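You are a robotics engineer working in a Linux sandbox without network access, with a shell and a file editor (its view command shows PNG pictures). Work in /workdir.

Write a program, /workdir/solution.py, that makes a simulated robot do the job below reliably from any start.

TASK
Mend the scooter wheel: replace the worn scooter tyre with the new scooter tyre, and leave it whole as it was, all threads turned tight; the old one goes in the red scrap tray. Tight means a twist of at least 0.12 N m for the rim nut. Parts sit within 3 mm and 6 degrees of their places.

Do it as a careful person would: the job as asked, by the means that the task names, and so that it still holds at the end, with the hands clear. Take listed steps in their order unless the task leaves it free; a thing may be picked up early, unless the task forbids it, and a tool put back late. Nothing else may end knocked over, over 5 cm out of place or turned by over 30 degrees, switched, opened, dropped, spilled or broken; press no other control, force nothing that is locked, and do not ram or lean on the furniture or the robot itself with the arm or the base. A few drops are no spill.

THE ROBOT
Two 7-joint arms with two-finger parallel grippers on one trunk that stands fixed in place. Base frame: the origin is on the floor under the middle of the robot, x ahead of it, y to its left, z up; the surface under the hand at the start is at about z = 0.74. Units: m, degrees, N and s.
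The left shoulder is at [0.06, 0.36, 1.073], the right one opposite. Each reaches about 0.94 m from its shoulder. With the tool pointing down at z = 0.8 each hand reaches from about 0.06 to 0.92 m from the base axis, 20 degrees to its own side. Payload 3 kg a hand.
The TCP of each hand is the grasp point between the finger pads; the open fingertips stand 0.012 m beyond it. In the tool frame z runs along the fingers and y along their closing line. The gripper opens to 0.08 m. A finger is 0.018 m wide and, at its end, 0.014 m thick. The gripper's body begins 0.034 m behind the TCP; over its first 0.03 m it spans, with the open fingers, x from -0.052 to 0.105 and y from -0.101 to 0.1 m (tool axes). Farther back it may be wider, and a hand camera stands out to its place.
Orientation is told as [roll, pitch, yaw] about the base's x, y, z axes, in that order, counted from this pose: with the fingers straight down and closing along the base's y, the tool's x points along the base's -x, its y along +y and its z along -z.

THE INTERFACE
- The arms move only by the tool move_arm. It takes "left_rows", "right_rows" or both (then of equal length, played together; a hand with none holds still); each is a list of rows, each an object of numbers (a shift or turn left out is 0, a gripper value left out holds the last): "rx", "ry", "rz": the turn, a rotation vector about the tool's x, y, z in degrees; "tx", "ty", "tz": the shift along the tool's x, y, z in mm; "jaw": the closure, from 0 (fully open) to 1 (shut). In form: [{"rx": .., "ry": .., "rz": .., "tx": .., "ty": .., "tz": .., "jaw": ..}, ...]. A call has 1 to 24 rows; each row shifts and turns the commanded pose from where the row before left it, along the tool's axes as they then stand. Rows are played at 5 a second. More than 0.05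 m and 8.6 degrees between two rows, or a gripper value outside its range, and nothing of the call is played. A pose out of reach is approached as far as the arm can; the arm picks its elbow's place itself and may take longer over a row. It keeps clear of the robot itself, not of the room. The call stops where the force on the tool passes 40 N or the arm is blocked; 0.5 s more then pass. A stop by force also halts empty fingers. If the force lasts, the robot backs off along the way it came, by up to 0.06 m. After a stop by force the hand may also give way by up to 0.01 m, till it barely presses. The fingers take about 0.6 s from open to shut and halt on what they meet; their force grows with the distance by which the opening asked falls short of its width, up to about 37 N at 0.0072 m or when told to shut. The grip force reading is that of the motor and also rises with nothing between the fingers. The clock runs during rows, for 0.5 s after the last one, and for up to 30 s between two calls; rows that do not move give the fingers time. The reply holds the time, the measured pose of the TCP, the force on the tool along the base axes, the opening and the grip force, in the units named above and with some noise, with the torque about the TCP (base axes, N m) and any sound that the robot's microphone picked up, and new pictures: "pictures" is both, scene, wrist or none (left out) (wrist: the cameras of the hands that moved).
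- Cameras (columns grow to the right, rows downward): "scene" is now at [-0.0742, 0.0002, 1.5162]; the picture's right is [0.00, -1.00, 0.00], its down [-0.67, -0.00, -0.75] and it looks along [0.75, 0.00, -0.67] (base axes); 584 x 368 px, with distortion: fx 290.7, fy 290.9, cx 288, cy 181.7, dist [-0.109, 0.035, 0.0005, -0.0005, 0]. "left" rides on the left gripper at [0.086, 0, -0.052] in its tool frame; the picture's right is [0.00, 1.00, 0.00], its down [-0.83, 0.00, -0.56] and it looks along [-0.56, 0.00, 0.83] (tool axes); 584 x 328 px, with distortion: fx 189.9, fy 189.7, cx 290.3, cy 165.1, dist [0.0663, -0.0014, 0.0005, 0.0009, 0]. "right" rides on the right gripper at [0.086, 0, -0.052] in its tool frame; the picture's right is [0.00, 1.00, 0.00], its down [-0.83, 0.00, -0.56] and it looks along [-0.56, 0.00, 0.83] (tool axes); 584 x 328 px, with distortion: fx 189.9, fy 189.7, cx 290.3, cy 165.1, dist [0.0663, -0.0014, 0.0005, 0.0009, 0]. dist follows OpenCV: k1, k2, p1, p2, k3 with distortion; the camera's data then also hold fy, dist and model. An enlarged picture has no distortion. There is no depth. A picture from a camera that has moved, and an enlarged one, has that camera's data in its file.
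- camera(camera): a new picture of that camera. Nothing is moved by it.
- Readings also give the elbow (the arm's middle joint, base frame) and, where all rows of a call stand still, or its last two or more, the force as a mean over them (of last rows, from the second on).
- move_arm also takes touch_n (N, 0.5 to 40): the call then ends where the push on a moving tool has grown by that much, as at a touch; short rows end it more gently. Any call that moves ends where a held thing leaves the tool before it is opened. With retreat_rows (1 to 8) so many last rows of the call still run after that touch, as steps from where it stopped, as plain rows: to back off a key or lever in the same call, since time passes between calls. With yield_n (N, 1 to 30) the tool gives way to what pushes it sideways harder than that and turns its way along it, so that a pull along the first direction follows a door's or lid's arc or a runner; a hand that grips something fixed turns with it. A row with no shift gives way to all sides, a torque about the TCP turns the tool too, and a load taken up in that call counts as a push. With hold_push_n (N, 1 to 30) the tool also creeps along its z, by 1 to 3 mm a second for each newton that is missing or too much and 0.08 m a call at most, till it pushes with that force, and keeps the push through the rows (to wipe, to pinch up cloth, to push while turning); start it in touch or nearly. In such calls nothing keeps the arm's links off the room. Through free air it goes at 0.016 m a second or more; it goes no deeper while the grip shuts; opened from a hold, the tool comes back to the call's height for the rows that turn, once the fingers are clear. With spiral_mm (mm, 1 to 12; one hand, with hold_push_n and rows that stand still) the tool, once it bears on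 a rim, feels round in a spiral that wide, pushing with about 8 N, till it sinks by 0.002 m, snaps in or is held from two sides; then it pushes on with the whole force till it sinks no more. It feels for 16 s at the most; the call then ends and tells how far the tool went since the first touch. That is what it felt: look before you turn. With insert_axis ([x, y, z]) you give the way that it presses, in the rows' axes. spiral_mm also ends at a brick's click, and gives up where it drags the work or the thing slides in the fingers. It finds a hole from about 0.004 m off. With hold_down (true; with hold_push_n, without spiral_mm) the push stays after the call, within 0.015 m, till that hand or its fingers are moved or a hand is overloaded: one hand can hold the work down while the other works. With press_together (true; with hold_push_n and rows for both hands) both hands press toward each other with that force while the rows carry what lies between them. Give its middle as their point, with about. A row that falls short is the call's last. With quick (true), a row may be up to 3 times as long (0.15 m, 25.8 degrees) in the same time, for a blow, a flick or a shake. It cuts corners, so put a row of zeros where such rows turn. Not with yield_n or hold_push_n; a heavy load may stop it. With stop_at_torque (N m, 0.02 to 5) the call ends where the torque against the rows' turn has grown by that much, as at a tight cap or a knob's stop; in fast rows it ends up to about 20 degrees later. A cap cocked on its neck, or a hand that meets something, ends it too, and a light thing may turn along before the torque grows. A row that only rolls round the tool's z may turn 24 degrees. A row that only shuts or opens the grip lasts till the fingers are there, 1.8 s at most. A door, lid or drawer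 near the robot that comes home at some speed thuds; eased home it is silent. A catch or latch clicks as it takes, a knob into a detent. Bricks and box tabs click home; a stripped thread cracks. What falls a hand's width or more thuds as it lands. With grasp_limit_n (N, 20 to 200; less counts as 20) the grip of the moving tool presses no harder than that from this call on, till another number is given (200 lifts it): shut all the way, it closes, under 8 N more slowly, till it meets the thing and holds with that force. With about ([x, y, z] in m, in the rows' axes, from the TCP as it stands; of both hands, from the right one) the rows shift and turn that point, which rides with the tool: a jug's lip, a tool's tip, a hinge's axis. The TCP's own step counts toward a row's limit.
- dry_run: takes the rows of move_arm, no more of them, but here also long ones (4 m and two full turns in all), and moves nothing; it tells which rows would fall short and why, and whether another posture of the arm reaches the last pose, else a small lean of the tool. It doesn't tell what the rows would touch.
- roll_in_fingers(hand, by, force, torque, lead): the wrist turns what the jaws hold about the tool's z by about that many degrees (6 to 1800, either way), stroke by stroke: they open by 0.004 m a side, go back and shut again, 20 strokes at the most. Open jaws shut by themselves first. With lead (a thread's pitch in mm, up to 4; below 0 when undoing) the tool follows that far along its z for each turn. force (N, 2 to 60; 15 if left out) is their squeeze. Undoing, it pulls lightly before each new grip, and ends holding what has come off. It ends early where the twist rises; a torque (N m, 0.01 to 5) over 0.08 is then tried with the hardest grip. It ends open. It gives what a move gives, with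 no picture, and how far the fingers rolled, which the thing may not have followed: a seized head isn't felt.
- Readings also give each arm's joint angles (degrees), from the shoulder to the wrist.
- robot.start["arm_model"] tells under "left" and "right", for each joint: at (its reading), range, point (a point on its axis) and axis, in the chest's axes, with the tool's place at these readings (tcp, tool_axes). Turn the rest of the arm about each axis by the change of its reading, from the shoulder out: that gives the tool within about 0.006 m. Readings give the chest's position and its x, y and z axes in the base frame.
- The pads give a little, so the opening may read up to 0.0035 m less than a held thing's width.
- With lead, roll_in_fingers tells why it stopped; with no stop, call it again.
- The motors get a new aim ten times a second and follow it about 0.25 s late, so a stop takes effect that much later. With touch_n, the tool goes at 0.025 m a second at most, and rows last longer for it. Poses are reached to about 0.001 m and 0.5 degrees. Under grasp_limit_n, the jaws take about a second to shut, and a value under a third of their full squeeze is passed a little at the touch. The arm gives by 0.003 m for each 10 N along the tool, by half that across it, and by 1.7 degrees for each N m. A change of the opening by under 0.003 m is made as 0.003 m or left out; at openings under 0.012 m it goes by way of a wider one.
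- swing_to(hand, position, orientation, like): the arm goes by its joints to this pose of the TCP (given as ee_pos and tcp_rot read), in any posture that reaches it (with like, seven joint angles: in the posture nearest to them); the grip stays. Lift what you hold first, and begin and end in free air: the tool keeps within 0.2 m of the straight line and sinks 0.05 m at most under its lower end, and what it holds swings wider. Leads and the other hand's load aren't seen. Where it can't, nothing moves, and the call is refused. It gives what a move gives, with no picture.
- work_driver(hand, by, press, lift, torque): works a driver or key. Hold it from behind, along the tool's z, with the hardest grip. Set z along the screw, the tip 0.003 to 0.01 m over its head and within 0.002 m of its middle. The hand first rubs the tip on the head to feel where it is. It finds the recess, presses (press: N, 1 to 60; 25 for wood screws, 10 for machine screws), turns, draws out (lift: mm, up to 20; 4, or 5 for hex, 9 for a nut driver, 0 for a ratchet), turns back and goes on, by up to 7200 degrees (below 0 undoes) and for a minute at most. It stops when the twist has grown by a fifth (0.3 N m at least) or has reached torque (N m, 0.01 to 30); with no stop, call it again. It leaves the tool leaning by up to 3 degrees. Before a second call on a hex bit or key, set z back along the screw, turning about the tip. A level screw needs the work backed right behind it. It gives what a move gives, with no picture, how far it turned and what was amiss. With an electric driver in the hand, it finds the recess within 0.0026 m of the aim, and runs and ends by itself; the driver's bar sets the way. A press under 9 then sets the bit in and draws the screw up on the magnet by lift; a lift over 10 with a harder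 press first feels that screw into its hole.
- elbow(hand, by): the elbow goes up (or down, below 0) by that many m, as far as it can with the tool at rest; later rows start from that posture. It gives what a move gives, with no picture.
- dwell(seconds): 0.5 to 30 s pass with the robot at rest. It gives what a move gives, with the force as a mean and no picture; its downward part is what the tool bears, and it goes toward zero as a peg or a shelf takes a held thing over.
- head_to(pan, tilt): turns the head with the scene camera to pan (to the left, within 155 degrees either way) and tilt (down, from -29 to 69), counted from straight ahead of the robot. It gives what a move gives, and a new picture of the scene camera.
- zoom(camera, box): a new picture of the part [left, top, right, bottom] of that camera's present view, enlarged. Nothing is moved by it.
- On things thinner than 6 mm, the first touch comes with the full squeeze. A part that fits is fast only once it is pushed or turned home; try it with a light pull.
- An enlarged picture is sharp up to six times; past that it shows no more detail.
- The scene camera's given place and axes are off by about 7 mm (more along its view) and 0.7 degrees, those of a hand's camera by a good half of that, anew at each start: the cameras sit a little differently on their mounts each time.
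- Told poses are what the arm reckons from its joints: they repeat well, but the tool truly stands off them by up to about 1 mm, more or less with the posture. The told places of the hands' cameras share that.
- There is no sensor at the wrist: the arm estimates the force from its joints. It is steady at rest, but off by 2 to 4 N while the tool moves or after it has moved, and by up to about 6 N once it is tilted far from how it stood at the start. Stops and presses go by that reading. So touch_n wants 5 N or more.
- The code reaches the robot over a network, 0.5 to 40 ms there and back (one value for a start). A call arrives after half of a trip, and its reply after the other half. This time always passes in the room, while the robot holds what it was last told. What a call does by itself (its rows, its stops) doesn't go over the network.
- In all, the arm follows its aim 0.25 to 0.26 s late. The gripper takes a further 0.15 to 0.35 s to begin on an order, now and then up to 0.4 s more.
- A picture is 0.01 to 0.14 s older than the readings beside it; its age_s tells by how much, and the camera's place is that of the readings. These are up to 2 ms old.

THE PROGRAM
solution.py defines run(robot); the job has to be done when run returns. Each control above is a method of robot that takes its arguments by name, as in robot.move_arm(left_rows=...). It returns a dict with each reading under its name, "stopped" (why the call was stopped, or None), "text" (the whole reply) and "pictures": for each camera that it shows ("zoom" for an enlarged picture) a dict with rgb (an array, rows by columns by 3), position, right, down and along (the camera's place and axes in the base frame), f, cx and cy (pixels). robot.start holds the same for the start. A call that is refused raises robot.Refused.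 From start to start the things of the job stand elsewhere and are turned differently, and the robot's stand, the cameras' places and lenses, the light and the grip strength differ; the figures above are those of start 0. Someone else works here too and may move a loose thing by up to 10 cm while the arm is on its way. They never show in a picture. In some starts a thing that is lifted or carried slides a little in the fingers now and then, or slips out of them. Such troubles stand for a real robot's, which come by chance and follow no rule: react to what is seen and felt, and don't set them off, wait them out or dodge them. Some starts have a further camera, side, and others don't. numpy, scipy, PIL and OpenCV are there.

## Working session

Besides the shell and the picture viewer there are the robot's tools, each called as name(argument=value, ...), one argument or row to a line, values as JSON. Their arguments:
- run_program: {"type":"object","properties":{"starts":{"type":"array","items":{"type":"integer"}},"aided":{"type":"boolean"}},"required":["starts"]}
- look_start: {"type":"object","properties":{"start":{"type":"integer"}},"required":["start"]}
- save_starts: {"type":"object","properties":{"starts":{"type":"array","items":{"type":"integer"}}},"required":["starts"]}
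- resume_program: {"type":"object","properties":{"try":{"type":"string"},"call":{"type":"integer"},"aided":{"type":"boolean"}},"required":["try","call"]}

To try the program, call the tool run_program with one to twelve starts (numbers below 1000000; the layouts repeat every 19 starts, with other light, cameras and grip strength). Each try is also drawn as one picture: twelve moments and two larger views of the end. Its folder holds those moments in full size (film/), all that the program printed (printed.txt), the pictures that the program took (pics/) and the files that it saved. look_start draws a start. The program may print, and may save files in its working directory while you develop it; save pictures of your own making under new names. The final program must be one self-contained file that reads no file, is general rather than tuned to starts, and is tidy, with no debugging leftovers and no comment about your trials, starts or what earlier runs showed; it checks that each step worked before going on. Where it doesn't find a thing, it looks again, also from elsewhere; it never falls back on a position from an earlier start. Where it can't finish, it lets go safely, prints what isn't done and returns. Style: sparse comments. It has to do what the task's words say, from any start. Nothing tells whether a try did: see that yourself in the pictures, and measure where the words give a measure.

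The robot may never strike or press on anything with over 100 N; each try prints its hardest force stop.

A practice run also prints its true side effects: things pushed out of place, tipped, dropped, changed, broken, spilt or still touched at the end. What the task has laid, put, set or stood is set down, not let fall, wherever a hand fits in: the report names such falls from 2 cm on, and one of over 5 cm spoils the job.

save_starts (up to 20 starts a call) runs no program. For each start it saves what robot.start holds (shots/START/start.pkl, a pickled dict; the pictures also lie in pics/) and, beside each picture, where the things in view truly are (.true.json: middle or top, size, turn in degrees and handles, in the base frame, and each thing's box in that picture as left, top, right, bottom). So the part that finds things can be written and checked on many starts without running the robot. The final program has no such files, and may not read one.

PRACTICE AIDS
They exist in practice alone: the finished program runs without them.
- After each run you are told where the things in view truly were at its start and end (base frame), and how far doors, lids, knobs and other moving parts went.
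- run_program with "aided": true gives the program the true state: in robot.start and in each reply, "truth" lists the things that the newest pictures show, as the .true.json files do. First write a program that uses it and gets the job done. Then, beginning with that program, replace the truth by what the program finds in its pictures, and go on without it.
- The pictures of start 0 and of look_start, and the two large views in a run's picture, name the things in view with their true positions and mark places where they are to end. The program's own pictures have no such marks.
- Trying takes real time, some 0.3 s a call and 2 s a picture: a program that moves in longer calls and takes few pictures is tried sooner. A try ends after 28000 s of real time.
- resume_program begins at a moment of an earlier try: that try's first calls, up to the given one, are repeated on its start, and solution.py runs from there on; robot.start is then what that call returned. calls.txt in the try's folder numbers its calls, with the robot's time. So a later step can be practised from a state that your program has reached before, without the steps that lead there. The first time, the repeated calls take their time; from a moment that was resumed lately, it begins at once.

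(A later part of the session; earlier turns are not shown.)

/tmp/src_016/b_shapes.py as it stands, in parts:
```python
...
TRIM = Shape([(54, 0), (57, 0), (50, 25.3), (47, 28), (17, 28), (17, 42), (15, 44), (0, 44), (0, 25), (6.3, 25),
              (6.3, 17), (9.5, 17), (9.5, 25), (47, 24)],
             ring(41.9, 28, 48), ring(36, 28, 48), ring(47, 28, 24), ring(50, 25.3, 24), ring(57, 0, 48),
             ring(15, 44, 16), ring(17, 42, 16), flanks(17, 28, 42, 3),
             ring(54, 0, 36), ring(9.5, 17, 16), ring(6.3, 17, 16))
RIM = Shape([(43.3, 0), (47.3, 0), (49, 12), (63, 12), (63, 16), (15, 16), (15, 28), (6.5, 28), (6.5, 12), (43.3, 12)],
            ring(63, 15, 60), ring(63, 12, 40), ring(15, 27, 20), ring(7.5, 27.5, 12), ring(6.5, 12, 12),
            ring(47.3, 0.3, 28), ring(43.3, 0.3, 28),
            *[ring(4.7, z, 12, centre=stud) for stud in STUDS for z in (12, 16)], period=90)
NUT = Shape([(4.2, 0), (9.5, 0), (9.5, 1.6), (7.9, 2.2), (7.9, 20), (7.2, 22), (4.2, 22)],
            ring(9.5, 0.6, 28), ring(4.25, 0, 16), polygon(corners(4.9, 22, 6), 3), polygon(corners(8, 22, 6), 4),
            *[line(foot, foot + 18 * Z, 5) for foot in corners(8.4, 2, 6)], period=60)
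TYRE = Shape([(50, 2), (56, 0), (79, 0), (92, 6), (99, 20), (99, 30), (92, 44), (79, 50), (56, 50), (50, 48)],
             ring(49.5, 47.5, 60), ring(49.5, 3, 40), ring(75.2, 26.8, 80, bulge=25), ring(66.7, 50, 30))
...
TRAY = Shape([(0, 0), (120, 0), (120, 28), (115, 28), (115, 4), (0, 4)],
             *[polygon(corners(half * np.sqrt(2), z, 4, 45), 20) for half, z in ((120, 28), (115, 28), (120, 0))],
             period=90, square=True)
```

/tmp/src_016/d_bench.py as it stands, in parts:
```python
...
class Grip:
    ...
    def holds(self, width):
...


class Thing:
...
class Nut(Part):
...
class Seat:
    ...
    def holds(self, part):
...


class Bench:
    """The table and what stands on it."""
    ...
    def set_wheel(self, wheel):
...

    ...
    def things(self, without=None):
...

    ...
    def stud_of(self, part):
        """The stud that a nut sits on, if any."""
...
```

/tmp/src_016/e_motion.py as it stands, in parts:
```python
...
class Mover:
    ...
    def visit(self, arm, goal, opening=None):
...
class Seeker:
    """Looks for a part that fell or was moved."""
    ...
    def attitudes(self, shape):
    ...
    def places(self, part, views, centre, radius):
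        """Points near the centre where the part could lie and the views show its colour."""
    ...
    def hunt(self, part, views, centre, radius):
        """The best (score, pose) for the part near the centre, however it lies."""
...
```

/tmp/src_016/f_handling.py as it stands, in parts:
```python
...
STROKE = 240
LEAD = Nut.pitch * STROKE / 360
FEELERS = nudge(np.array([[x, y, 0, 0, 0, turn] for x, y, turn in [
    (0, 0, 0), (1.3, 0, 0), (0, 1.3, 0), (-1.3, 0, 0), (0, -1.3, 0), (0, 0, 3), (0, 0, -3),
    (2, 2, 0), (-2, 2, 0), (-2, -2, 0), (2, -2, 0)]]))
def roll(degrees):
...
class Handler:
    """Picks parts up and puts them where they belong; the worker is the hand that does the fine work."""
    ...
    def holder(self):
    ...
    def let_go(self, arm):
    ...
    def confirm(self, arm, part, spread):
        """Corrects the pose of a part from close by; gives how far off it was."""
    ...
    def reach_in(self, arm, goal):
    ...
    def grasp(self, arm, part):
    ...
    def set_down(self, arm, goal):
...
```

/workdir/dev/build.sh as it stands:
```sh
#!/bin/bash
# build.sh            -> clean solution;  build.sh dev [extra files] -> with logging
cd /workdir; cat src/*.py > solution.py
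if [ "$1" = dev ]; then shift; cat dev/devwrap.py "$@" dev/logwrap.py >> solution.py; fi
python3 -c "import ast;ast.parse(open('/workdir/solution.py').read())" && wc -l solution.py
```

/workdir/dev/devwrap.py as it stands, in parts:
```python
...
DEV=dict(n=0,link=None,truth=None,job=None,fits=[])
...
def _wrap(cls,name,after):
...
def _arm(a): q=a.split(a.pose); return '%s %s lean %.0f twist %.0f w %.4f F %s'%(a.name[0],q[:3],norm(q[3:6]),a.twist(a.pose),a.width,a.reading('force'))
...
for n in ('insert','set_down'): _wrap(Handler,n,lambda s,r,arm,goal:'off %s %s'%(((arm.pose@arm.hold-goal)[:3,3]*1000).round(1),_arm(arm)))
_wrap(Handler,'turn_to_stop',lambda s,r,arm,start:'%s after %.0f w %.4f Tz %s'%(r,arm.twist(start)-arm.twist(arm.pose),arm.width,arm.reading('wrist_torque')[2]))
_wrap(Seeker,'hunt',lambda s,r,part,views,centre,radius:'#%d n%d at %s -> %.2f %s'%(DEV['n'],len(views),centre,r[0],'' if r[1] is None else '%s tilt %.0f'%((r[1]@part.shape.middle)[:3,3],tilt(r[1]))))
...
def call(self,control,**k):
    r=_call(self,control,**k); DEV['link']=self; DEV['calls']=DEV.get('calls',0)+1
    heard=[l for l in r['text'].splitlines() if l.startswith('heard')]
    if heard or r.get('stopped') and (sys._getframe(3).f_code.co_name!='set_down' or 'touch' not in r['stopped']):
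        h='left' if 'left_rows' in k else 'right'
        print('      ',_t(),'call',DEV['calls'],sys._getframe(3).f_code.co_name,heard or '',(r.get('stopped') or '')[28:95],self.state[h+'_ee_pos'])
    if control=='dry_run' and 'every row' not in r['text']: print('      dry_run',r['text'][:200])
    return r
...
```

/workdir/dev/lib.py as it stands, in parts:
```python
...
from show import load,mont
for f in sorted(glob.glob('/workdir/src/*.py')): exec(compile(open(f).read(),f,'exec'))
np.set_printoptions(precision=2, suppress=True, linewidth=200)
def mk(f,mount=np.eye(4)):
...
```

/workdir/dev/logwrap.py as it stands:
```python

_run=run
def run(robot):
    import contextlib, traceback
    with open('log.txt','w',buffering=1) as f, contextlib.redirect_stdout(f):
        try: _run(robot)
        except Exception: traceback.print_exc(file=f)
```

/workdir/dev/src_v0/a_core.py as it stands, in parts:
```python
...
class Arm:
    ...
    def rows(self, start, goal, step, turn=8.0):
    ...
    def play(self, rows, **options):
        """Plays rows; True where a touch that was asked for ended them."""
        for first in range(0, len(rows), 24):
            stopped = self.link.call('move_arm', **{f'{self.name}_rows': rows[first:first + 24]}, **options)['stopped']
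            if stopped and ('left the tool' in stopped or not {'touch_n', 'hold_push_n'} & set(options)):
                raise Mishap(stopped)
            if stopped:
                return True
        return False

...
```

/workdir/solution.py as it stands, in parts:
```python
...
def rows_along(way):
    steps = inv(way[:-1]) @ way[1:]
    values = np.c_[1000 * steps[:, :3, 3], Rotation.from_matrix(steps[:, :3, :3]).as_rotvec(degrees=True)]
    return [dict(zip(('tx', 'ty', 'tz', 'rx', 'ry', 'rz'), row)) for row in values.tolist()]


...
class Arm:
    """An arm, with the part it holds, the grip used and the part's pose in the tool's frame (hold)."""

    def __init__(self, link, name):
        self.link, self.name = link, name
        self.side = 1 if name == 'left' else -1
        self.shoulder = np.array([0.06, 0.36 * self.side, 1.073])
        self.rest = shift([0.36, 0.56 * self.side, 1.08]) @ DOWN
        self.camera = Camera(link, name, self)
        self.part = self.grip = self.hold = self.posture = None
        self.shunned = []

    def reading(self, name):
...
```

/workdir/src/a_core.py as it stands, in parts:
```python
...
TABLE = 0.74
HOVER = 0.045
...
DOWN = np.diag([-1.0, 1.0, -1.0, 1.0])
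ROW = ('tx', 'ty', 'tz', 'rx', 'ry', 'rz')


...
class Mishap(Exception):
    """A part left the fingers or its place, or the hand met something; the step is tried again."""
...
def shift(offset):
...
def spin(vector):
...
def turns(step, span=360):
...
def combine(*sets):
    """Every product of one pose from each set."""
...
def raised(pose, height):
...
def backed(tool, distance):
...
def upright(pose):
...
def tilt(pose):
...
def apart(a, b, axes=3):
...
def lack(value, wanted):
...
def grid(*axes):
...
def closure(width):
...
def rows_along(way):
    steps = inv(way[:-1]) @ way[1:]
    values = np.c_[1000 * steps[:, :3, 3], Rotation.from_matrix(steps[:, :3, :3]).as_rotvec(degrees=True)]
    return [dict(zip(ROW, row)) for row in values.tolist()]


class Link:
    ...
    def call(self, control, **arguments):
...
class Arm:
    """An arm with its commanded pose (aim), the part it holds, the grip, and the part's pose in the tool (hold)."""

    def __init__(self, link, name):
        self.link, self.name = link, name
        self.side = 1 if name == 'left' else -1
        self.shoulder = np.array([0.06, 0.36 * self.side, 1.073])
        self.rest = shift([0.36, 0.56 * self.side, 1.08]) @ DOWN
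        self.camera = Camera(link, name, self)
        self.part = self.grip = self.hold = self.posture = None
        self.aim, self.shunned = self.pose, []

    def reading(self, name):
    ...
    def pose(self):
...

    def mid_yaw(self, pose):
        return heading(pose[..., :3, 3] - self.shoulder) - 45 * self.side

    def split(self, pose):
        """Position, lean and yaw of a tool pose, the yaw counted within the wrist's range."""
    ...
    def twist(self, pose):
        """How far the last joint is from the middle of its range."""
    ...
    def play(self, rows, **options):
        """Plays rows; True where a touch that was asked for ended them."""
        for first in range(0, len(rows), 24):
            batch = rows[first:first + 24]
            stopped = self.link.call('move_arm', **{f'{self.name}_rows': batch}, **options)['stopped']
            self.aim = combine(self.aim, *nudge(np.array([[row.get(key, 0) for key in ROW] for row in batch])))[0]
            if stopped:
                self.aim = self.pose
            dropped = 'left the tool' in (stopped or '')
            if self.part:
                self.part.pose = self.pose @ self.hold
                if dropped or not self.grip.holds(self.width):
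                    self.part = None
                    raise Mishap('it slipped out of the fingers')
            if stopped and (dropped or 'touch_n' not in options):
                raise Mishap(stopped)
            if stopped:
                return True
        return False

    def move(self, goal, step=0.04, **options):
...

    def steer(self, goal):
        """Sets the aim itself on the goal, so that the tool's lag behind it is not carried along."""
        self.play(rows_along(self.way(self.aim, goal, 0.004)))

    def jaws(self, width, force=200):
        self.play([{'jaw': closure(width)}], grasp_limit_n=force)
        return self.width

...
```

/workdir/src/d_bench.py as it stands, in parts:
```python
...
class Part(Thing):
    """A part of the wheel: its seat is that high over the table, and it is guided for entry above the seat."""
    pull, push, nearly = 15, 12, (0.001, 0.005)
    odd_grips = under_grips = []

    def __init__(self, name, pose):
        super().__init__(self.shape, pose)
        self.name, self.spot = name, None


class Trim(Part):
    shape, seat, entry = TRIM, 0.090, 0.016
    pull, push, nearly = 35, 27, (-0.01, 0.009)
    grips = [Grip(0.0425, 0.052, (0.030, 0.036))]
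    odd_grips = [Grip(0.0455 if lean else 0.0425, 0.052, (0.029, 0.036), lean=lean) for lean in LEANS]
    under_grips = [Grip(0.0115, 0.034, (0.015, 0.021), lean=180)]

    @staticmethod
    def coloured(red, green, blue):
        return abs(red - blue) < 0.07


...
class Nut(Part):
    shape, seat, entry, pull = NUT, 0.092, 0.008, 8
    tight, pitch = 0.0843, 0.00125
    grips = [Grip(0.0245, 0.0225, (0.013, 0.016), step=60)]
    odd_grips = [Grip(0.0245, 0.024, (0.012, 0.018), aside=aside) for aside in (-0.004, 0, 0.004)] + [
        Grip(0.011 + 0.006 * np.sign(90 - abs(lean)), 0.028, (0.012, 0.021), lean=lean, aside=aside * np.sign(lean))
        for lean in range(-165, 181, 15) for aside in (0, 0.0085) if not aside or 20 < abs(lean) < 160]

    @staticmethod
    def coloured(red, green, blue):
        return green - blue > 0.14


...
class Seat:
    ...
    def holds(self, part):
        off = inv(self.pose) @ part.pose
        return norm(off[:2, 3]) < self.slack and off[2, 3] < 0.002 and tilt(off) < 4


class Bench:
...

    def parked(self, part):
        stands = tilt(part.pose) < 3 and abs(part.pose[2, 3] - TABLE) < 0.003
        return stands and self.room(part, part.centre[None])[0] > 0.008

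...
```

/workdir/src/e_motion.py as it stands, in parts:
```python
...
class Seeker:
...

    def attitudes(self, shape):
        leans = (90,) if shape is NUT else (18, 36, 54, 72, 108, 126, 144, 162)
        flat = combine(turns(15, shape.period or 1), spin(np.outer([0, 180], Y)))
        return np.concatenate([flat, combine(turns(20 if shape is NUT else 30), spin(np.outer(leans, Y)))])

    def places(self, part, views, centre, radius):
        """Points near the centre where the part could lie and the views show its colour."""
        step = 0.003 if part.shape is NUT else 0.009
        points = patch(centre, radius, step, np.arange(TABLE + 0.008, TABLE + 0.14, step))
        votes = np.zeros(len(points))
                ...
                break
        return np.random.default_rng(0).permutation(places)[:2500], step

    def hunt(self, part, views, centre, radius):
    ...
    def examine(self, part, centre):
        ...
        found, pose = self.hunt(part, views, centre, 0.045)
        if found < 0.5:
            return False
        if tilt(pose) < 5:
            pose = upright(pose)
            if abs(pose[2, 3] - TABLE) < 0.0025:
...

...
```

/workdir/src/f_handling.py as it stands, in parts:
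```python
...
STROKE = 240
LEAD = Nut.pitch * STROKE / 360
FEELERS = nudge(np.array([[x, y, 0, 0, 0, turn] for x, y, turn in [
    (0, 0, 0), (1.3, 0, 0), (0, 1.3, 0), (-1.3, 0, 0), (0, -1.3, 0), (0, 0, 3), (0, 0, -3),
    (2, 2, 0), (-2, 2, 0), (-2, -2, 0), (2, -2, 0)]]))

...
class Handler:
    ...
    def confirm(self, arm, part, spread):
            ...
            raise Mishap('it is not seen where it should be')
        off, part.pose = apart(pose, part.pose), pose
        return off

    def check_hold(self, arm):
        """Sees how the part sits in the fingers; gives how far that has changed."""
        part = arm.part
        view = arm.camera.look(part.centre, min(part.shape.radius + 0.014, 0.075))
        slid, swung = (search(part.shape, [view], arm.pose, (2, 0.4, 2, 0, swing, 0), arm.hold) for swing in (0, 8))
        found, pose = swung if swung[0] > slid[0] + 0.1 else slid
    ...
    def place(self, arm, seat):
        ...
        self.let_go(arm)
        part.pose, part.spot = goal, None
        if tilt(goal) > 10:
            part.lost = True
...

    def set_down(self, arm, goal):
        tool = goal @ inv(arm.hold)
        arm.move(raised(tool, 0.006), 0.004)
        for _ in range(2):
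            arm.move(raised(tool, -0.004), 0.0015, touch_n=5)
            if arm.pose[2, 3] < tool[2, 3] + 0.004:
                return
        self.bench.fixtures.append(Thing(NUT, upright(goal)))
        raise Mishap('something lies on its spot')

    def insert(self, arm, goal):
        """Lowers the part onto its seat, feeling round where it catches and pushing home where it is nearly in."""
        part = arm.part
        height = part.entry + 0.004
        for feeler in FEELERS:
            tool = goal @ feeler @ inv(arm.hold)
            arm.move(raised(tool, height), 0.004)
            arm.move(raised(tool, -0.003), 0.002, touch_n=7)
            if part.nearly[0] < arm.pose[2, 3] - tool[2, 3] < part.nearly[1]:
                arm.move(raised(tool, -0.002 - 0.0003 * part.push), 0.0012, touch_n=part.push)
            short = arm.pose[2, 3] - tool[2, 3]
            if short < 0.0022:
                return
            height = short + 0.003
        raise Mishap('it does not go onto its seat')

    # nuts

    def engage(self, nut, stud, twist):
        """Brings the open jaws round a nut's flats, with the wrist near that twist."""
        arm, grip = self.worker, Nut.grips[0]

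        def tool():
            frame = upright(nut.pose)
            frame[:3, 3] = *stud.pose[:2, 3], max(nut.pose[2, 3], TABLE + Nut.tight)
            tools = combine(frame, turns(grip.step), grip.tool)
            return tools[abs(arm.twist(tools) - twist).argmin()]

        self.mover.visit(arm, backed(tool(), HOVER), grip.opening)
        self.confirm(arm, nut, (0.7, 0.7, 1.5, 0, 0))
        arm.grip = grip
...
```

```bash
cd /workdir && cat > dev/ed.py <<'EOF'
def sub(f,a,b,n=1):
    s=open(f).read(); assert s.count(a)==n,(f,a,s.count(a)); open(f,'w').write(s.replace(a,b))
def between(f,a,b,new):
    s=open(f).read(); assert s.count(a)==1,(f,a,s.count(a)); i=s.index(a); j=s.index(b,i+1) if b else len(s); open(f,'w').write(s[:i]+new+s[j:])
A,B,C,D,E,F,G=['/workdir/src/'+n+'.py' for n in 'a_core b_shapes c_vision d_bench e_motion f_handling g_job'.split()]
EOF
python3 - <<'EOF'
exec(open('dev/ed.py').read())
sub(A,"ROW = ('tx', 'ty', 'tz', 'rx', 'ry', 'rz')\n","")
sub(A,"dict(zip(ROW, row))","dict(zip(('tx', 'ty', 'tz', 'rx', 'ry', 'rz'), row))")
sub(A,'''    """An arm with its commanded pose (aim), the part it holds, the grip, and the part's pose in the tool (hold)."""''','''    """An arm, with the part it holds, the grip used and the part's pose in the tool's frame (hold)."""''')
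sub(A,"        self.aim, self.shunned = self.pose, []\n","        self.shunned = []\n")
between(A,"            batch = rows[first","            dropped =",'''            stopped = self.link.call('move_arm', **{f'{self.name}_rows': rows[first:first + 24]}, **options)['stopped']
''')
between(A,"    def steer(","    def jaws(","")
between(F,"    def set_down(",None,'''    def set_down(self, arm, goal):
        tool = goal @ inv(arm.hold)
        arm.move(raised(tool, 0.006), 0.004)
        for force in (6, 8):
            arm.move(raised(tool, -0.003), 0.0015, touch_n=force)
            if arm.above(tool) < 0.004:
                return
        self.bench.fixtures.append(Thing(NUT, upright(goal)))
        raise Mishap('something lies on its spot')

    def insert(self, arm, goal):
        """Lowers the part onto its seat, feeling round where it catches."""
        finish = self.clip_on if arm.part.shape is TRIM else self.push_home
        height = arm.part.entry + 0.004
        for feeler in FEELERS:
            tool = goal @ feeler @ inv(arm.hold)
            arm.move(raised(tool, height), 0.004)
            arm.move(raised(tool, -0.003), 0.002, touch_n=7)
            if finish(arm, tool):
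                return
            height = arm.above(tool) + 0.003
        raise Mishap('it does not go onto its seat')

    def push_home(self, arm, tool):
        if 0.001 < arm.above(tool) < 0.005:
            arm.move(raised(tool, -0.0056), 0.0012, touch_n=12)
        return arm.above(tool) < 0.0022

    def clip_on(self, arm, tool):
        """Presses harder, a millimetre at a time, till the clip is heard to take; then eases off."""
        height, pressed = arm.above(tool), 0
        while height < 0.009 and 'snap' not in arm.link.sound and arm.reading('force')[2] < 32 and pressed < 28:
            arm.play([{'tz': 1.0}])
            pressed += 1
        arm.move(backed(arm.pose, pressed / 1000 + arm.above(tool) - height), 0.004)
        return 'snap' in arm.link.sound

    # nuts

    def engage(self, nut, stud, twist):
        """Brings the open jaws round a nut's flats, with the wrist near that twist; gives the tool's height."""
        arm, grip = self.worker, Nut.grips[0]

        def tool():
            tools = combine(upright(nut.pose), turns(grip.step), DOWN)
            tools[:, :3, 3] = *stud.pose[:2, 3], np.interp(nut.pose[2, 3] - TABLE, (Nut.tight, Nut.seat), (LOW, HIGH))
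            return tools[abs(arm.twist(tools) - twist).argmin()]

        self.mover.visit(arm, backed(tool(), HOVER), grip.opening)
        self.confirm(arm, nut, ON_STUD)
        arm.grip = grip
        self.reach_in(arm, tool())
        return tool()[2, 3]

    def undo(self, nut, stud):
        arm = self.worker
        height = self.engage(nut, stud, -STROKE / 2)
        for stroke in range(int(np.clip((TABLE + Nut.seat - nut.pose[2, 3]) / LEAD + 2, 2, 9))):
            rise = {'tz': -1000 * float(np.clip(HIGH - height - stroke * LEAD, 0, LEAD))}
            arm.play([{'jaw': 1}, *roll(-STROKE), {}, {'jaw': closure(arm.grip.opening)}, rise, *roll(STROKE)],
                     grasp_limit_n=25)
        self.grasp(arm, nut)
        arm.play(roll(-STROKE // 2))

    def tighten(self, nut, stud):
        arm = self.worker
        height = self.engage(nut, stud, STROKE / 2)
        for stroke in range(min(int((nut.pose[2, 3] - TABLE - Nut.tight) / LEAD - 0.5), 8)):
            sink = {'tz': 1000 * float(np.clip(height - LOW - stroke * LEAD, 0, LEAD))}
            arm.play([{'jaw': 1}, sink, *roll(STROKE), {}, {'jaw': closure(arm.grip.opening)}, *roll(-STROKE)],
                     grasp_limit_n=25)
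        stalled = any(self.turn_to_stop(arm) for _ in range(9))
        nut.pose = raised(stud.pose, Nut.tight)
        self.let_go(arm)
        self.confirm(arm, nut, ON_STUD)
        if not stalled or nut.pose[2, 3] > TABLE + Nut.tight + 0.002:
            raise Mishap('it is not tight on the rim')

    def turn_to_stop(self, arm):
        """One slow stroke; True once the nut stands fast, so that its corners pry the jaws apart."""
        least = arm.jaws(0, 30)
        if not arm.grip.holds(least):
            raise Mishap('the jaws are not on its flats')
        for _ in range(STROKE // 12):
            arm.play([{'rz': 12.0}])
            least = min(least, arm.width)
            if arm.width > least + 0.0005:
                return True
        sag = float(lack(arm.pose[2, 3], LOW - 0.0005))
        arm.play([{'jaw': closure(arm.grip.opening)}, {'tz': -1000 * sag}, *roll(-STROKE)])
        return False
''')
sub(F,'''LEAD = Nut.pitch * STROKE / 360
''','''LEAD = Nut.pitch * STROKE / 360
LOW, HIGH = TABLE + 0.1108, TABLE + 0.1165  # the tool at a tight nut, fingertips clear of the boss, and at a loose one
ON_STUD = (0.7, 0.7, 1.5, 0, 0)
''')
sub(A,'''    def mid_yaw(self, pose):''','''    def above(self, pose):
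        return self.pose[2, 3] - pose[2, 3]

    def mid_yaw(self, pose):''')
sub(D,"    pull, push, nearly = 15, 12, (0.001, 0.005)\n","    pull = 15\n")
sub(D,'''    shape, seat, entry = TRIM, 0.090, 0.016
    pull, push, nearly = 35, 27, (-0.01, 0.009)
''','''    shape, seat, entry, pull = TRIM, 0.090, 0.016, 35
''')
sub(D,"NUT, 0.092, 0.008, 8","NUT, 0.092, 0.008, 11")
sub(D,"        self.name, self.spot = name, None\n","        self.name, self.spot, self.fallen = name, None, False\n")
sub(A,'''                    self.part = None
                    raise Mishap('it slipped''','''                    self.part.fallen, self.part = True, None
                    raise Mishap('it slipped''')
sub(D,"        return norm(off[:2, 3]) < self.slack and off[2, 3] < 0.002 and tilt(off) < 4","        return norm(off[:2, 3]) < self.slack and off[2, 3] < 0.0025 and tilt(off) < 4 and not part.fallen")
sub(F,"        part.pose, part.spot = goal, None\n","        part.pose, part.spot, part.fallen = goal, None, False\n")
sub(F,'''        off, part.pose = apart(pose, part.pose), pose
        return off

    def check_hold''','''        off, part.pose = apart(pose, part.pose), pose
        stud = self.bench.stud_of(part)
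        if stud:
            sight = part.centre - view.pose[:3, 3]
            part.pose = shift(sight * ((stud.pose - pose)[:2, 3] @ sight[:2]) / norm(sight[:2]) ** 2) @ upright(pose)
        return off

    def check_hold''')
EOF
sed -n 30,75p runs/016_start44/log.txt | cut -c1-190
```

```text
    [235] confirm #22 rim nut 3 [0.89] [0.7641 0.056  0.825 ] err [ 0.1 -0.   0. ] tilt 0/0 
    [295] grasp l [0.7636 0.056  0.8553] lean 0 twist -111 w 0.0145 F [1.2 0.7 1.1] 
       [300] call 110 visit  : the held thing left the tool; the commanded pose is now the measu [0.7434, 0.1351, 0.8905]
rim nut 3: it slipped out of the fingers
    [304] hunt #23 n1 at [0.7497 0.1298 0.836 ] -> 0.60 [0.7498 0.1031 0.8528] tilt 90 
    [309] hunt #25 n2 at [0.7498 0.1031 0.8528] -> 0.46 [0.7512 0.0995 0.8506] tilt 84 
    [312] hunt #26 n1 at [0.7397 0.1498 0.752 ] -> 0.58 [0.7573 0.1242 0.8394] tilt 86 
    [317] hunt #28 n2 at [0.7573 0.1242 0.8394] -> 0.41 [0.7529 0.097  0.8459] tilt 102 
    [319] hunt #29 n1 at [0.7397 0.1198 0.8   ] -> 0.55 [0.7519 0.0946 0.8435] tilt 119 
    [325] hunt #31 n2 at [0.7519 0.0946 0.8435] -> 0.49 [0.7557 0.0954 0.8422] tilt 111 
    [328] hunt #32 n1 at [0.7697 0.1498 0.764 ] -> 0.42 [0.7743 0.2365 0.7445] tilt 94 
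    [336] hunt #34 n2 at [0.7743 0.2365 0.7445] -> 0.36 [0.7888 0.2711 0.7555] tilt 78 
    [340] hunt #35 n1 at [0.6997 0.1398 0.764 ] -> 0.00  
    [342] hunt #36 n1 at [0.7397 0.0898 0.812 ] -> 0.60 [0.7532 0.0944 0.8405] tilt 111 
    [347] hunt #38 n2 at [0.7532 0.0944 0.8405] -> 0.47 [0.7504 0.0948 0.8433] tilt 68 
    [350] hunt #39 n1 at [0.7797 0.0998 0.8   ] -> 0.55 [0.7524 0.0727 0.8061] tilt 167 
    [357] hunt #41 n2 at [0.7524 0.0727 0.8061] -> 0.50 [0.7585 0.0915 0.8459] tilt 101 
rim nut 3: found at [0.759 0.091 0.846], tilted by 101 degrees
    [357] find err [ 2.5 -4.5  3.9] tilt 101/46 cpu 11
    [357] choose rim nut 3 left lean -105 usual False tilt 4 spare 0.062 
    [359] confirm #42 rim nut 3 [0.4] [0.7604 0.1021 0.848 ] err [ 2.5 -4.5  3.9] tilt 101/46 
rim nut 3: it is not seen where it should be
    [361] hunt #43 n1 at [0.7697 0.0898 0.8   ] -> 0.61 [0.7526 0.0824 0.8196] tilt 95 
    [366] hunt #45 n2 at [0.7526 0.0824 0.8196] -> 0.41 [0.7548 0.0938 0.8514] tilt 95 
    [369] hunt #46 n1 at [0.7397 0.0898 0.812 ] -> 0.64 [0.764  0.1043 0.8472] tilt 2 
    [374] hunt #48 n2 at [0.764  0.1043 0.8472] -> 0.43 [0.7514 0.097  0.8471] tilt 84 
    [378] hunt #49 n1 at [0.7697 0.0598 0.812 ] -> 0.58 [0.746  0.1008 0.7985] tilt 165 
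    [383] hunt #51 n2 at [0.746  0.1008 0.7985] -> 0.49 [0.7526 0.0975 0.8462] tilt 108 
    [385] hunt #52 n1 at [0.7397 0.1198 0.8   ] -> 0.60 [0.7524 0.0952 0.8429] tilt 120 
    [391] hunt #54 n2 at [0.7524 0.0952 0.8429] -> 0.67 [0.7547 0.0956 0.8428] tilt 51 
rim nut 3: found at [0.755 0.096 0.843], tilted by 51 degrees
    [391] find err [-1.3 -0.4  0.8] tilt 51/46 cpu 7
    [391] choose rim nut 3 left lean 30 usual False tilt 23 spare 0.052 
    [395] confirm #55 rim nut 3 [0.51] [0.7494 0.089  0.8359] err [-0.5 -0.9  0.8] tilt 51/46 
    [399] grasp l [0.7539 0.0965 0.8531] lean 23 twist -80 w 0.0146 F [-1.1  0.9  0.1] 
    [406] check_hold #56 [0.73, 0.82] change 2.5 hold [ 1.3 -0.1 -2.2] err [ 0.  -0.3  3. ] tilt 0/6 
       [409] call 187 set_down  : the force on the tool changed by as much as was asked; the comman [0.6744, -0.0867, 0.758]
    [409] set_down off [ 0.5 -0.4  3.5] l [ 0.6744 -0.0867  0.758 ] lean 30 twist -54 w 0.0146 F [ 1.   0.8 -0.5] 
    [412] confirm #57 rim nut 3 [0.85] [ 0.6814 -0.0803  0.74  ] err [ 0.4 -0.3  0. ] tilt 0/0 
    [416] confirm #58 rim nut 4 [0.89] [0.7159 0.1038 0.8248] err [-0.1 -0.2  0.8] tilt 0/0 
    [476] grasp l [0.7158 0.1035 0.8559] lean 0 twist -113 w 0.0145 F [ 0.9  0.2 -0.4] 
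    [484] check_hold #59 [0.91, 0.92] change 0.4 hold [-0.1 -0.2 -0.4] err [-0.5 -0.3 -0.1] tilt 0/0 
       [488] call 211 set_down  : the force on the tool changed by as much as was asked; the comman [0.67, 0.4407, 0.7643]
    [488] set_down off [0.2 0.7 0.2] l [0.67   0.4407 0.7643] lean 0 twist -22 w 0.0145 F [0.3 0.6 0.9] 
    [491] confirm #60 rim nut 4 [0.88] [0.6702 0.4403 0.74  ] err [0.2 0.3 0. ] tilt 0/0 
done: take off the rim nuts
```

```bash
cd /workdir && python3 - <<'EOF'
exec(open('dev/ed.py').read())
sub(F,'''        if not arm.grip.holds(least):
            raise Mishap('the jaws are not on its flats')''','''        if least < arm.grip.widths[0]:
            raise Mishap('it is not between the jaws')''')
EOF
cd runs/016_start44 && python3 ../../dev/show.py 4 0.62 023_* 024_* 025_* 026_* 030_* 031_* 033_* 034_* 053_* 054_* 055_* 056_*
```

```text
(no output)
```

View /tmp/a.png

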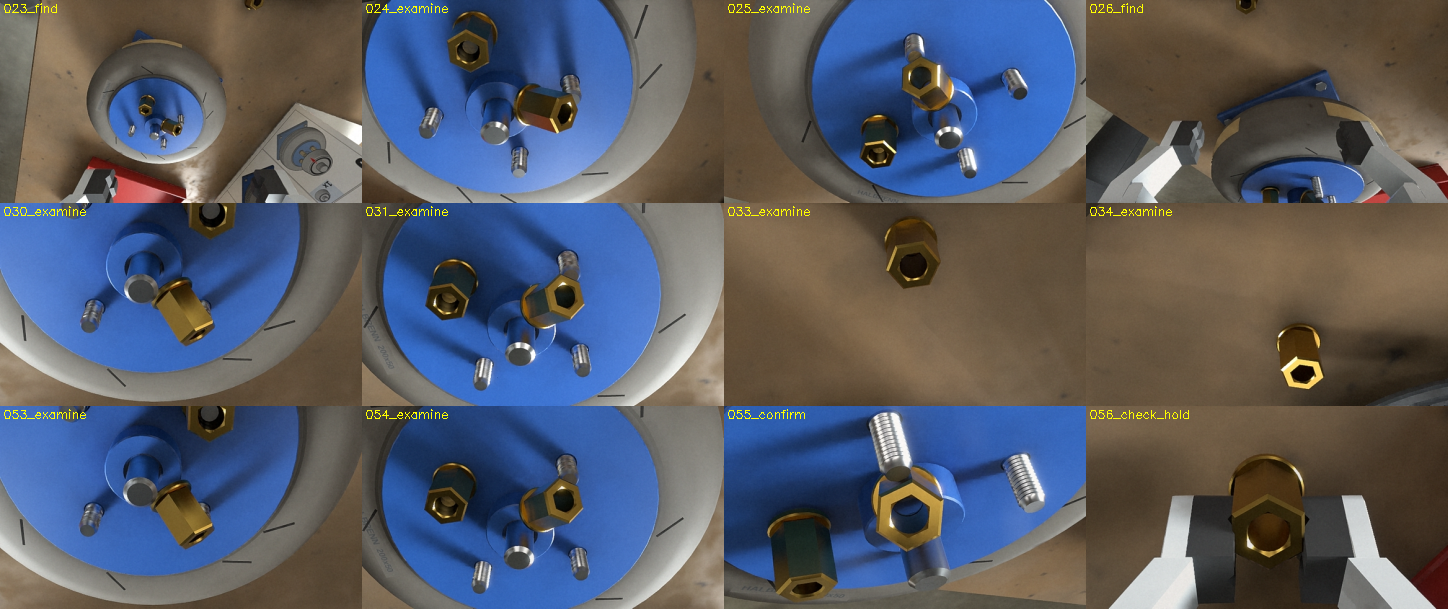

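```bash
cd /workdir && cat > dev/rebench.py <<'EOF'
exec(open('/workdir/dev/lib.py').read())
KEY={'rim nut':'rim nut','wheel t':'wheel trim','outer r':'outer rim half','new tyr':'new scooter tyre','worn ty':'worn scooter tyre'}
def bench_of(p):
    s=p['state']; b=Bench.__new__(Bench); b.tray=Thing(TRAY,s['tray']); b.parts=[]; b.set_wheel(s['wheel'])
    for cls,name,pose,lost in s['parts']:
        q=globals()[cls](name,pose); q.lost=lost; b.parts.append(q)
    W=s['wheel'][:3,3]; b.cells=grid(W[0]+np.arange(-0.19,0.5,0.01),W[1]+np.arange(-0.61,0.62,0.01),[TABLE]); d=b.cells-W
    b.inset=np.minimum(np.minimum(d[:,0]+0.2,0.5-d[:,0]),0.62-abs(d[:,1]))
    return b
def pairs(folder):
    fs=sorted(glob.glob(folder+'/*_examine.pkl')); out=[]; i=0
    num=lambda f:int(f.split('/')[-1].split('_')[0])
    while i+1<len(fs):
        if num(fs[i+1])==num(fs[i])+1: out.append(fs[i:i+2]); i+=2
        else: i+=1
    return out
def truth_of(views,part,b):
    c=[t for v in views for t in v.pic['truth'] or [] if t['name']==KEY[part.name[:7]]]
    c=[t for t in c if all(norm(np.array(t['centre'])-o.centre)>0.008 for o in b.parts if o is not part and not o.lost and o.shape is part.shape)]
    return c[0] if c else None
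EOF
cat > /tmp/t1.py <<'EOF'
exec(open('/workdir/dev/rebench.py').read())
def att(self, shape):
    flat = combine(turns(15, shape.period or 1), spin(np.outer([0, 180], Y)))
    return np.concatenate([flat, combine(turns(24), spin(np.outer(range(30,180,30), Y)), turns(30, shape.period or 1))])
Seeker.attitudes=att
for folder in ('runs/016_start44','runs/016_start51'):
  for fs in pairs(folder):
    V=[mk(f) for f in fs]; b=bench_of(V[0].pic); part=[p for p in b.parts if p.lost][0]; S=Seeker(None,b); t=truth_of(V,part,b); c=time.time()
    n=len(S.places(part,V,V[0].pic['centre'],0.045)[0])
    s,pose=S.hunt(part,V,V[0].pic['centre'],0.045)
    print(fs[1][-24:],n,'%.2f'%s,None if pose is None or t is None else (1000*((pose@part.shape.middle)[:3,3]-t['centre']),round(tilt(pose)),t['tilt']),'%.0fs'%(time.time()-c))
EOF
python3 /tmp/t1.py
```

```text
_start44/025_examine.pkl 736 0.80 (array([-0.26,  0.07,  0.67]), 46, 46) 2s
_start44/028_examine.pkl 690 0.83 (array([-0.41, -0.51,  0.02]), 46, 46) 2s
_start44/031_examine.pkl 797 0.79 (array([-0.75, -0.48,  0.62]), 46, 46) 3s
_start44/034_examine.pkl 109 0.40 None 1s
_start44/038_examine.pkl 761 0.82 (array([-0.58, -0.27, -0.32]), 46, 46) 2s
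_start44/041_examine.pkl 399 0.88 (array([-0.34, -0.44,  0.29]), 46, 46) 1s
_start44/045_examine.pkl 461 0.84 (array([-0.42, -0.24,  0.2 ]), 46, 46) 2s
_start44/048_examine.pkl 782 0.80 (array([-0.58, -0.65,  0.21]), 46, 46) 3s
_start44/051_examine.pkl 333 0.72 (array([-0.5 , -0.51, -0.03]), 46, 46) 1s
_start44/054_examine.pkl 796 0.77 (array([-0.37, -0.01,  0.58]), 46, 46) 3s
_start44/078_examine.pkl 298 0.82 (array([-0.45,  0.37,  0.5 ]), 0, 0) 1s
_start51/064_examine.pkl 439 0.50 (array([ 6.68, -8.5 , -3.09]), 63, 0) 2s
_start51/068_examine.pkl 540 0.48 (array([ -1.48, -44.31,  25.32]), 61, 0) 2s
```

```bash
cd /workdir && grep -n -A16 "#60 \|#61 " runs/016_start51/log.txt | cut -c1-170 | head -40; cd runs/016_start51 && python3 ../../dev/show.py 4 0.62 06[1-9]_* | head
```

```text
121:    [966] confirm #60 rim nut 4 [0.79] [ 0.7131 -0.0455  0.8289] err [-2.9  0.6 -3.1] tilt 1/0 
122-    [1013] turn_to_stop False after 240 w 0.0147 Tz 0.13 
123-    [1039] turn_to_stop False after 240 w 0.0147 Tz -0.06 
124-    [1064] turn_to_stop False after 240 w 0.0145 Tz 0.0 
125-    [1089] turn_to_stop False after 240 w 0.0147 Tz -0.06 
126-    [1116] turn_to_stop False after 240 w 0.0147 Tz 0.04 
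127:    [1119] confirm #61 rim nut 4 [0.89] [ 0.7152 -0.0454  0.8239] err [-0.8  0.6 -0.1] tilt 0/0 
128-rim nut 4: it is not tight on the rim
129-    [1122] hunt #62 n1 at [ 0.7198 -0.0495  0.848 ] -> 0.70 [ 0.7104 -0.046   0.8442] tilt 7 
130-    [1127] hunt #64 n2 at [ 0.7104 -0.046   0.8442] -> 0.51 [ 0.7163 -0.0548  0.84  ] tilt 109 
131-rim nut 4: found at [ 0.716 -0.055  0.84 ], tilted by 109 degrees
132-    [1127] find err [ 0.3 -8.8  5. ] tilt 109/0 
133-    [1127] choose rim nut 4 right lean 60 usual False tilt 51 spare 0.194 
134-    [1132] confirm #65 rim nut 4 [0.27] [ 0.7248 -0.0487  0.8436] err [ 0.3 -8.8  5. ] tilt 109/0 
135-rim nut 4: it is not seen where it should be
136-    [1134] hunt #66 n1 at [ 0.7198 -0.0495  0.848 ] -> 0.74 [ 0.712  -0.0487  0.8432] tilt 4 
137-    [1139] hunt #68 n2 at [ 0.712  -0.0487  0.8432] -> 0.81 [ 0.7155 -0.0451  0.8354] tilt 1 
138-rim nut 4: found at [ 0.716 -0.045  0.835], tilted by 0 degrees
139-    [1139] find err [-0.3  1.   0.4] tilt 0/0 
140-    [1141] confirm #69 rim nut 4 [0.88] [ 0.7157 -0.0455  0.8242] err [-0.3  0.5  0.2] tilt 0/0 
141-    [1156] turn_to_stop True after 132 w 0.0158 Tz 0.24 
142-    [1160] confirm #70 rim nut 4 [0.89] [ 0.7154 -0.0463  0.8249] err [-0.6 -0.3  0.9] tilt 0/0 
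143-    [1164] confirm #71 rim nut 1 [0.85] [ 0.7645 -0.0456  0.8247] err [0.5 0.4 0.7] tilt 0/0 
```

View /tmp/a.png

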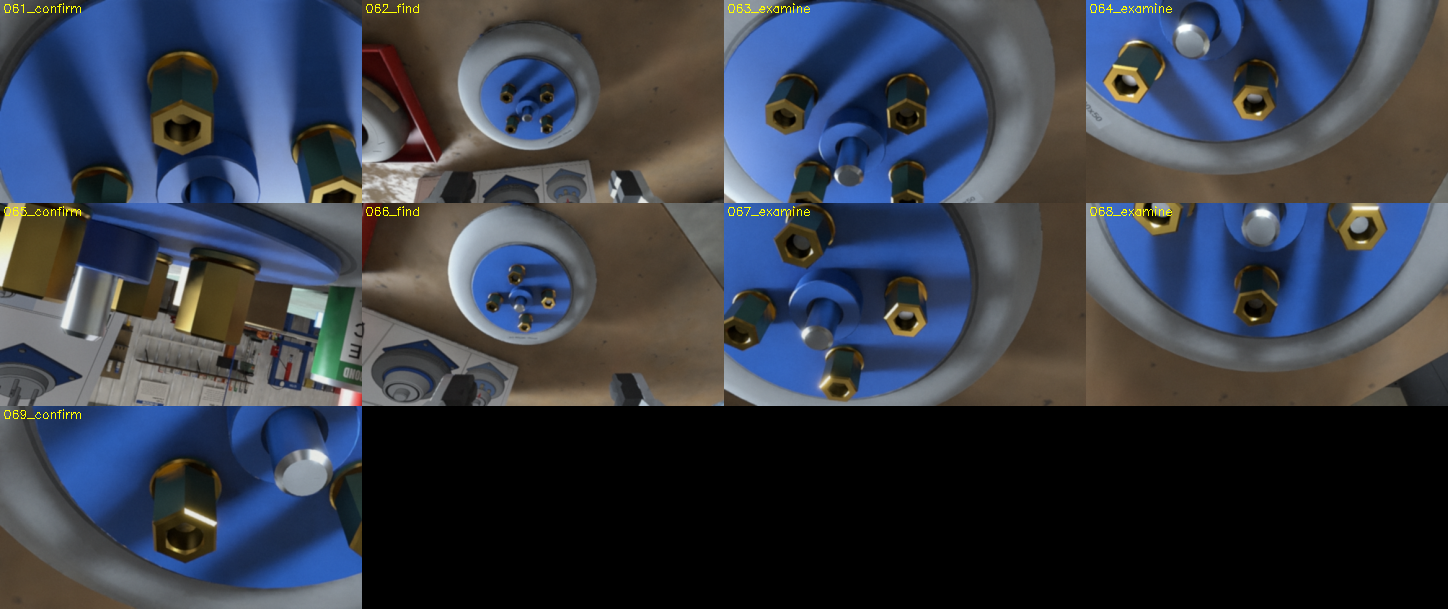

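```bash
cd /workdir && python3 - <<'EOF'
exec(open('dev/ed.py').read())
between(E,"    def attitudes(","    def places(",'''    def attitudes(self, shape):
        flat = combine(turns(15, shape.period or 1), spin(np.outer([0, 180], Y)))
        leans = spin(np.outer(range(30, 180, 30) if shape is NUT else range(18, 180, 18), Y))
        return np.concatenate([flat, combine(turns(24), leans, turns(30, 60 if shape is NUT else 1))])

''')
sub(E,'''        return np.random.default_rng(0).permutation(places)[:2500], step
''','''        return np.vstack([np.random.default_rng(0).permutation(places)[:2500], self.bench.threaded(part)]), step
''')
sub(D,'''    def parked(self, part):''','''    def threaded(self, part):
        """Places for the middle of a part that has come down over a free stud or over the axle."""
        taken = [self.stud_of(other) for other in self.things(part)]
        pegs = [stud for stud in self.studs if stud not in taken] if part.shape is NUT else [self.hub]
        heights = part.seat + part.shape.height / 2 + np.arange(-0.009, 0.02, 0.003)
        return np.vstack([peg.pose[:3, 3] + np.outer(heights, Z) for peg in pegs])

    def parked(self, part):''')
sub(E,'''        if found < 0.5:
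            return False
        if tilt(pose) < 5:
''','''        if found < 0.56:
            return False
        if tilt(pose) < 5 or self.bench.stud_of(Thing(part.shape, pose)):
''')
sub('dev/devwrap.py',"""lambda s,r,arm,start:'%s after %.0f w %.4f Tz %s'%(r,arm.twist(start)-arm.twist(arm.pose),arm.width,arm.reading('wrist_torque')[2]))""","""lambda s,r,arm:'%s %s'%(r,_arm(arm)))
_wrap(Handler,'clip_on',lambda s,r,arm,tool:'%s above %.1f %s'%(r,1000*arm.above(tool),_arm(arm)))""")
sub('dev/devwrap.py',"self.state[h+'_ee_pos'])","self.state[h+'_ee_pos'],self.state[h+'_force'])")
EOF
cat > dev/stress.py <<'EOF'

# ================= STRESS: let parts go on purpose
STRESS=dict(rng=None,count={},armed=False,limit=1,kinds=(TRIM,NUT,RIM,TYRE),tighten=True)
_pick=Handler.pick
def pick(self,part,seat):
    _pick(self,part,seat); arm=self.holder()
    if STRESS['rng'] is None: STRESS['rng']=np.random.default_rng(int(abs(DEV['job'].head.mount[:3,3]).sum()*1e9)%100000)
    key=(part.name,bool(seat)); n=STRESS['count'].get(key,0)
    if arm.grip in part.grips and n<STRESS['limit'] and part.shape in STRESS['kinds']: STRESS['count'][key]=n+1; STRESS['armed']=True
Handler.pick=pick
_play=Arm.play
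def play(self,rows,**k):
    if STRESS['armed'] and self.part and sys._getframe(1).f_code.co_name=='travel':
        STRESS['armed']=False; n=min(int(STRESS['rng'].integers(0,7)),max(len(rows)-5,0))
        rows=[dict(r) for r in rows[:n+4]]; rows[n]['jaw']=closure(self.grip.opening-(0.012 if self.grip.squeeze else 0)); print('DROP',self.part.name,'row',n)
    return _play(self,rows,**k)
Arm.play=play
EOF
sed -i 's/^def att.*/def att(self,shape):/; /^Seeker.attitudes=att/d' /tmp/t1.py; sed -i "s/('runs\/016_start44','runs\/016_start51')/('runs\/016_start51',)/" /tmp/t1.py; python3 /tmp/t1.py; sed -i 's/sys._getframe(3).f_code.co_name/_who()/g' dev/devwrap.py; cat >> dev/devwrap.py <<'EOF'
def _who():
    f=sys._getframe(2)
    while f.f_code.co_name in ('play','move','jaws','g'): f=f.f_back
    return f.f_code.co_name
EOF
dev/build.sh dev dev/stress.py; cat dev/mock2.py | head -60
```

```text
_start51/064_examine.pkl 449 0.75 (array([-0.12,  0.45,  0.49]), 1, 0) 2s
_start51/068_examine.pkl 550 0.81 (array([-0.45,  0.9 ,  0.17]), 1, 0) 2s
1449 solution.py
"""Kinematic smoke test with stubbed vision: mock2.py START"""
exec(open('/workdir/dev/lib.py').read())
class Mock:
    class Refused(Exception): pass
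    def __init__(s,n):
        s.start=pickle.load(open(f'/workdir/shots/{n}/start.pkl','rb')); s.st=dict(s.start); s.n=n; s.job=None; s.k=0
        f=glob.glob(f'/workdir/runs/014_start{n}/000_scene.pkl'); s.scene=load(f[0]); s.start['pictures']['scene']=s.scene
    def move_arm(s,left_rows=None,right_rows=None,**k):
        import json
        h='left' if left_rows else 'right'; D=np.diag([-1.,1,-1]); R=Rotation.from_euler('xyz',s.st[h+'_tcp_rot'],degrees=True).as_matrix()@D; p=np.array(s.st[h+'_ee_pos'])
        rows=left_rows or right_rows; assert len(rows)<=24; json.dumps([rows,k]); arm=s.job.arms[h=='right']
        for r in rows:
            t=np.array([r.get(a,0) for a in('tx','ty','tz')])/1000; v=np.array([r.get(a,0.) for a in('rx','ry','rz')]); assert norm(t)<=.05 and (norm(v)<=8.6 or not v[:2].any())
            p=p+R@t; R=R@Rotation.from_rotvec(v,degrees=True).as_matrix()
            if 'jaw' in r: s.st[h+'_width']=np.mean(arm.grip.widths) if arm.grip and r['jaw'] in (0,1) else .08*(1-r['jaw'])
            if r.get('rz')==12: s.st[h+'_width']+=0.00004
        s.st[h+'_ee_pos']=p.round(4).tolist(); s.st[h+'_tcp_rot']=Rotation.from_matrix(R@D).as_euler('xyz',degrees=True).round(1).tolist(); s.st['time_s']+=len(rows)*.2+.5
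        return dict(s.st)
    def dry_run(s,**k): return dict(text='every row is in reach')
    def camera(s,camera): return dict(stopped=None,text='',pictures=s.start['pictures'])
    def zoom(s,camera,box): return dict(stopped=None,text='',pictures={'zoom':s.start['pictures'][camera]})
def setup(n):
    r=Mock(n); job=r.job=Job(r); T={t['name']:t for t in r.scene['truth']}
    def spot(self,name,shape,places):
        c={'wheel':T['wheel trim']['centre'],'new tyre':T['new scooter tyre']['centre'],'scrap tray':T['red scrap tray']['top']}[name]; return shift([*c[:2],places[0,2]])
    Job.spot=spot
    return r,job
def search(shape,views,frames,spread,offset=np.eye(4)):
    f=np.reshape(frames,(-1,4,4)); return 0.9,f[len(f)//2]@offset
def calibrate(views,frame,*a): return 0.9,np.eye(4),frame
_c=Handler.choose
def choose(self,part,seat):
    t=time.time(); a,g,T=r=_c(self,part,seat); P=part.pose@T; print('  choose',part.name,a.name,'lean',g.lean,'yaw %.0f twist %.0f spare %.3f %.1fs'%(a.split(P)[6],a.twist(P),a.spare(P),time.time()-t)); return r
Handler.choose=choose
_l=Handler.let_go
def let_go(self,a):
    if a.part: print('  put',a.part.name,a.pose[:3,3],'yaw %.0f lean %.0f spare %.3f'%(a.split(a.pose)[6],180-tilt(a.pose),a.spare(a.pose)))
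    _l(self,a)
Handler.let_go=let_go
np.set_printoptions(precision=3)
if __name__=='__main__':
    r,job=setup(int(sys.argv[1]))
    for name,step in job.steps(): step(); print(name,round(r.st['time_s']))
    job.stand_clear(); c=job.bench.cells-job.bench.wheel[:3,3]; print(c.min(0),c.max(0))
```

```bash
cd /workdir && sed -i "s/            if r.get('rz')==12:/            if r=={'tz':1.0}: s.st['text']='heard: snap'\n            if r.get('rz')==12:/" dev/mock2.py && timeout 500 python3 dev/mock2.py 3 | tail -5
```

```text
fit and tighten the rim nuts 819
  choose wheel trim left lean 0 yaw -90 twist -53 spare 0.155 0.0s
  put wheel trim [0.79  0.13  0.869] yaw -91 lean 0 spare 0.042
press on the wheel trim 840
[-0.19 -0.65  0.  ] [0.49 0.58 0.  ]
```

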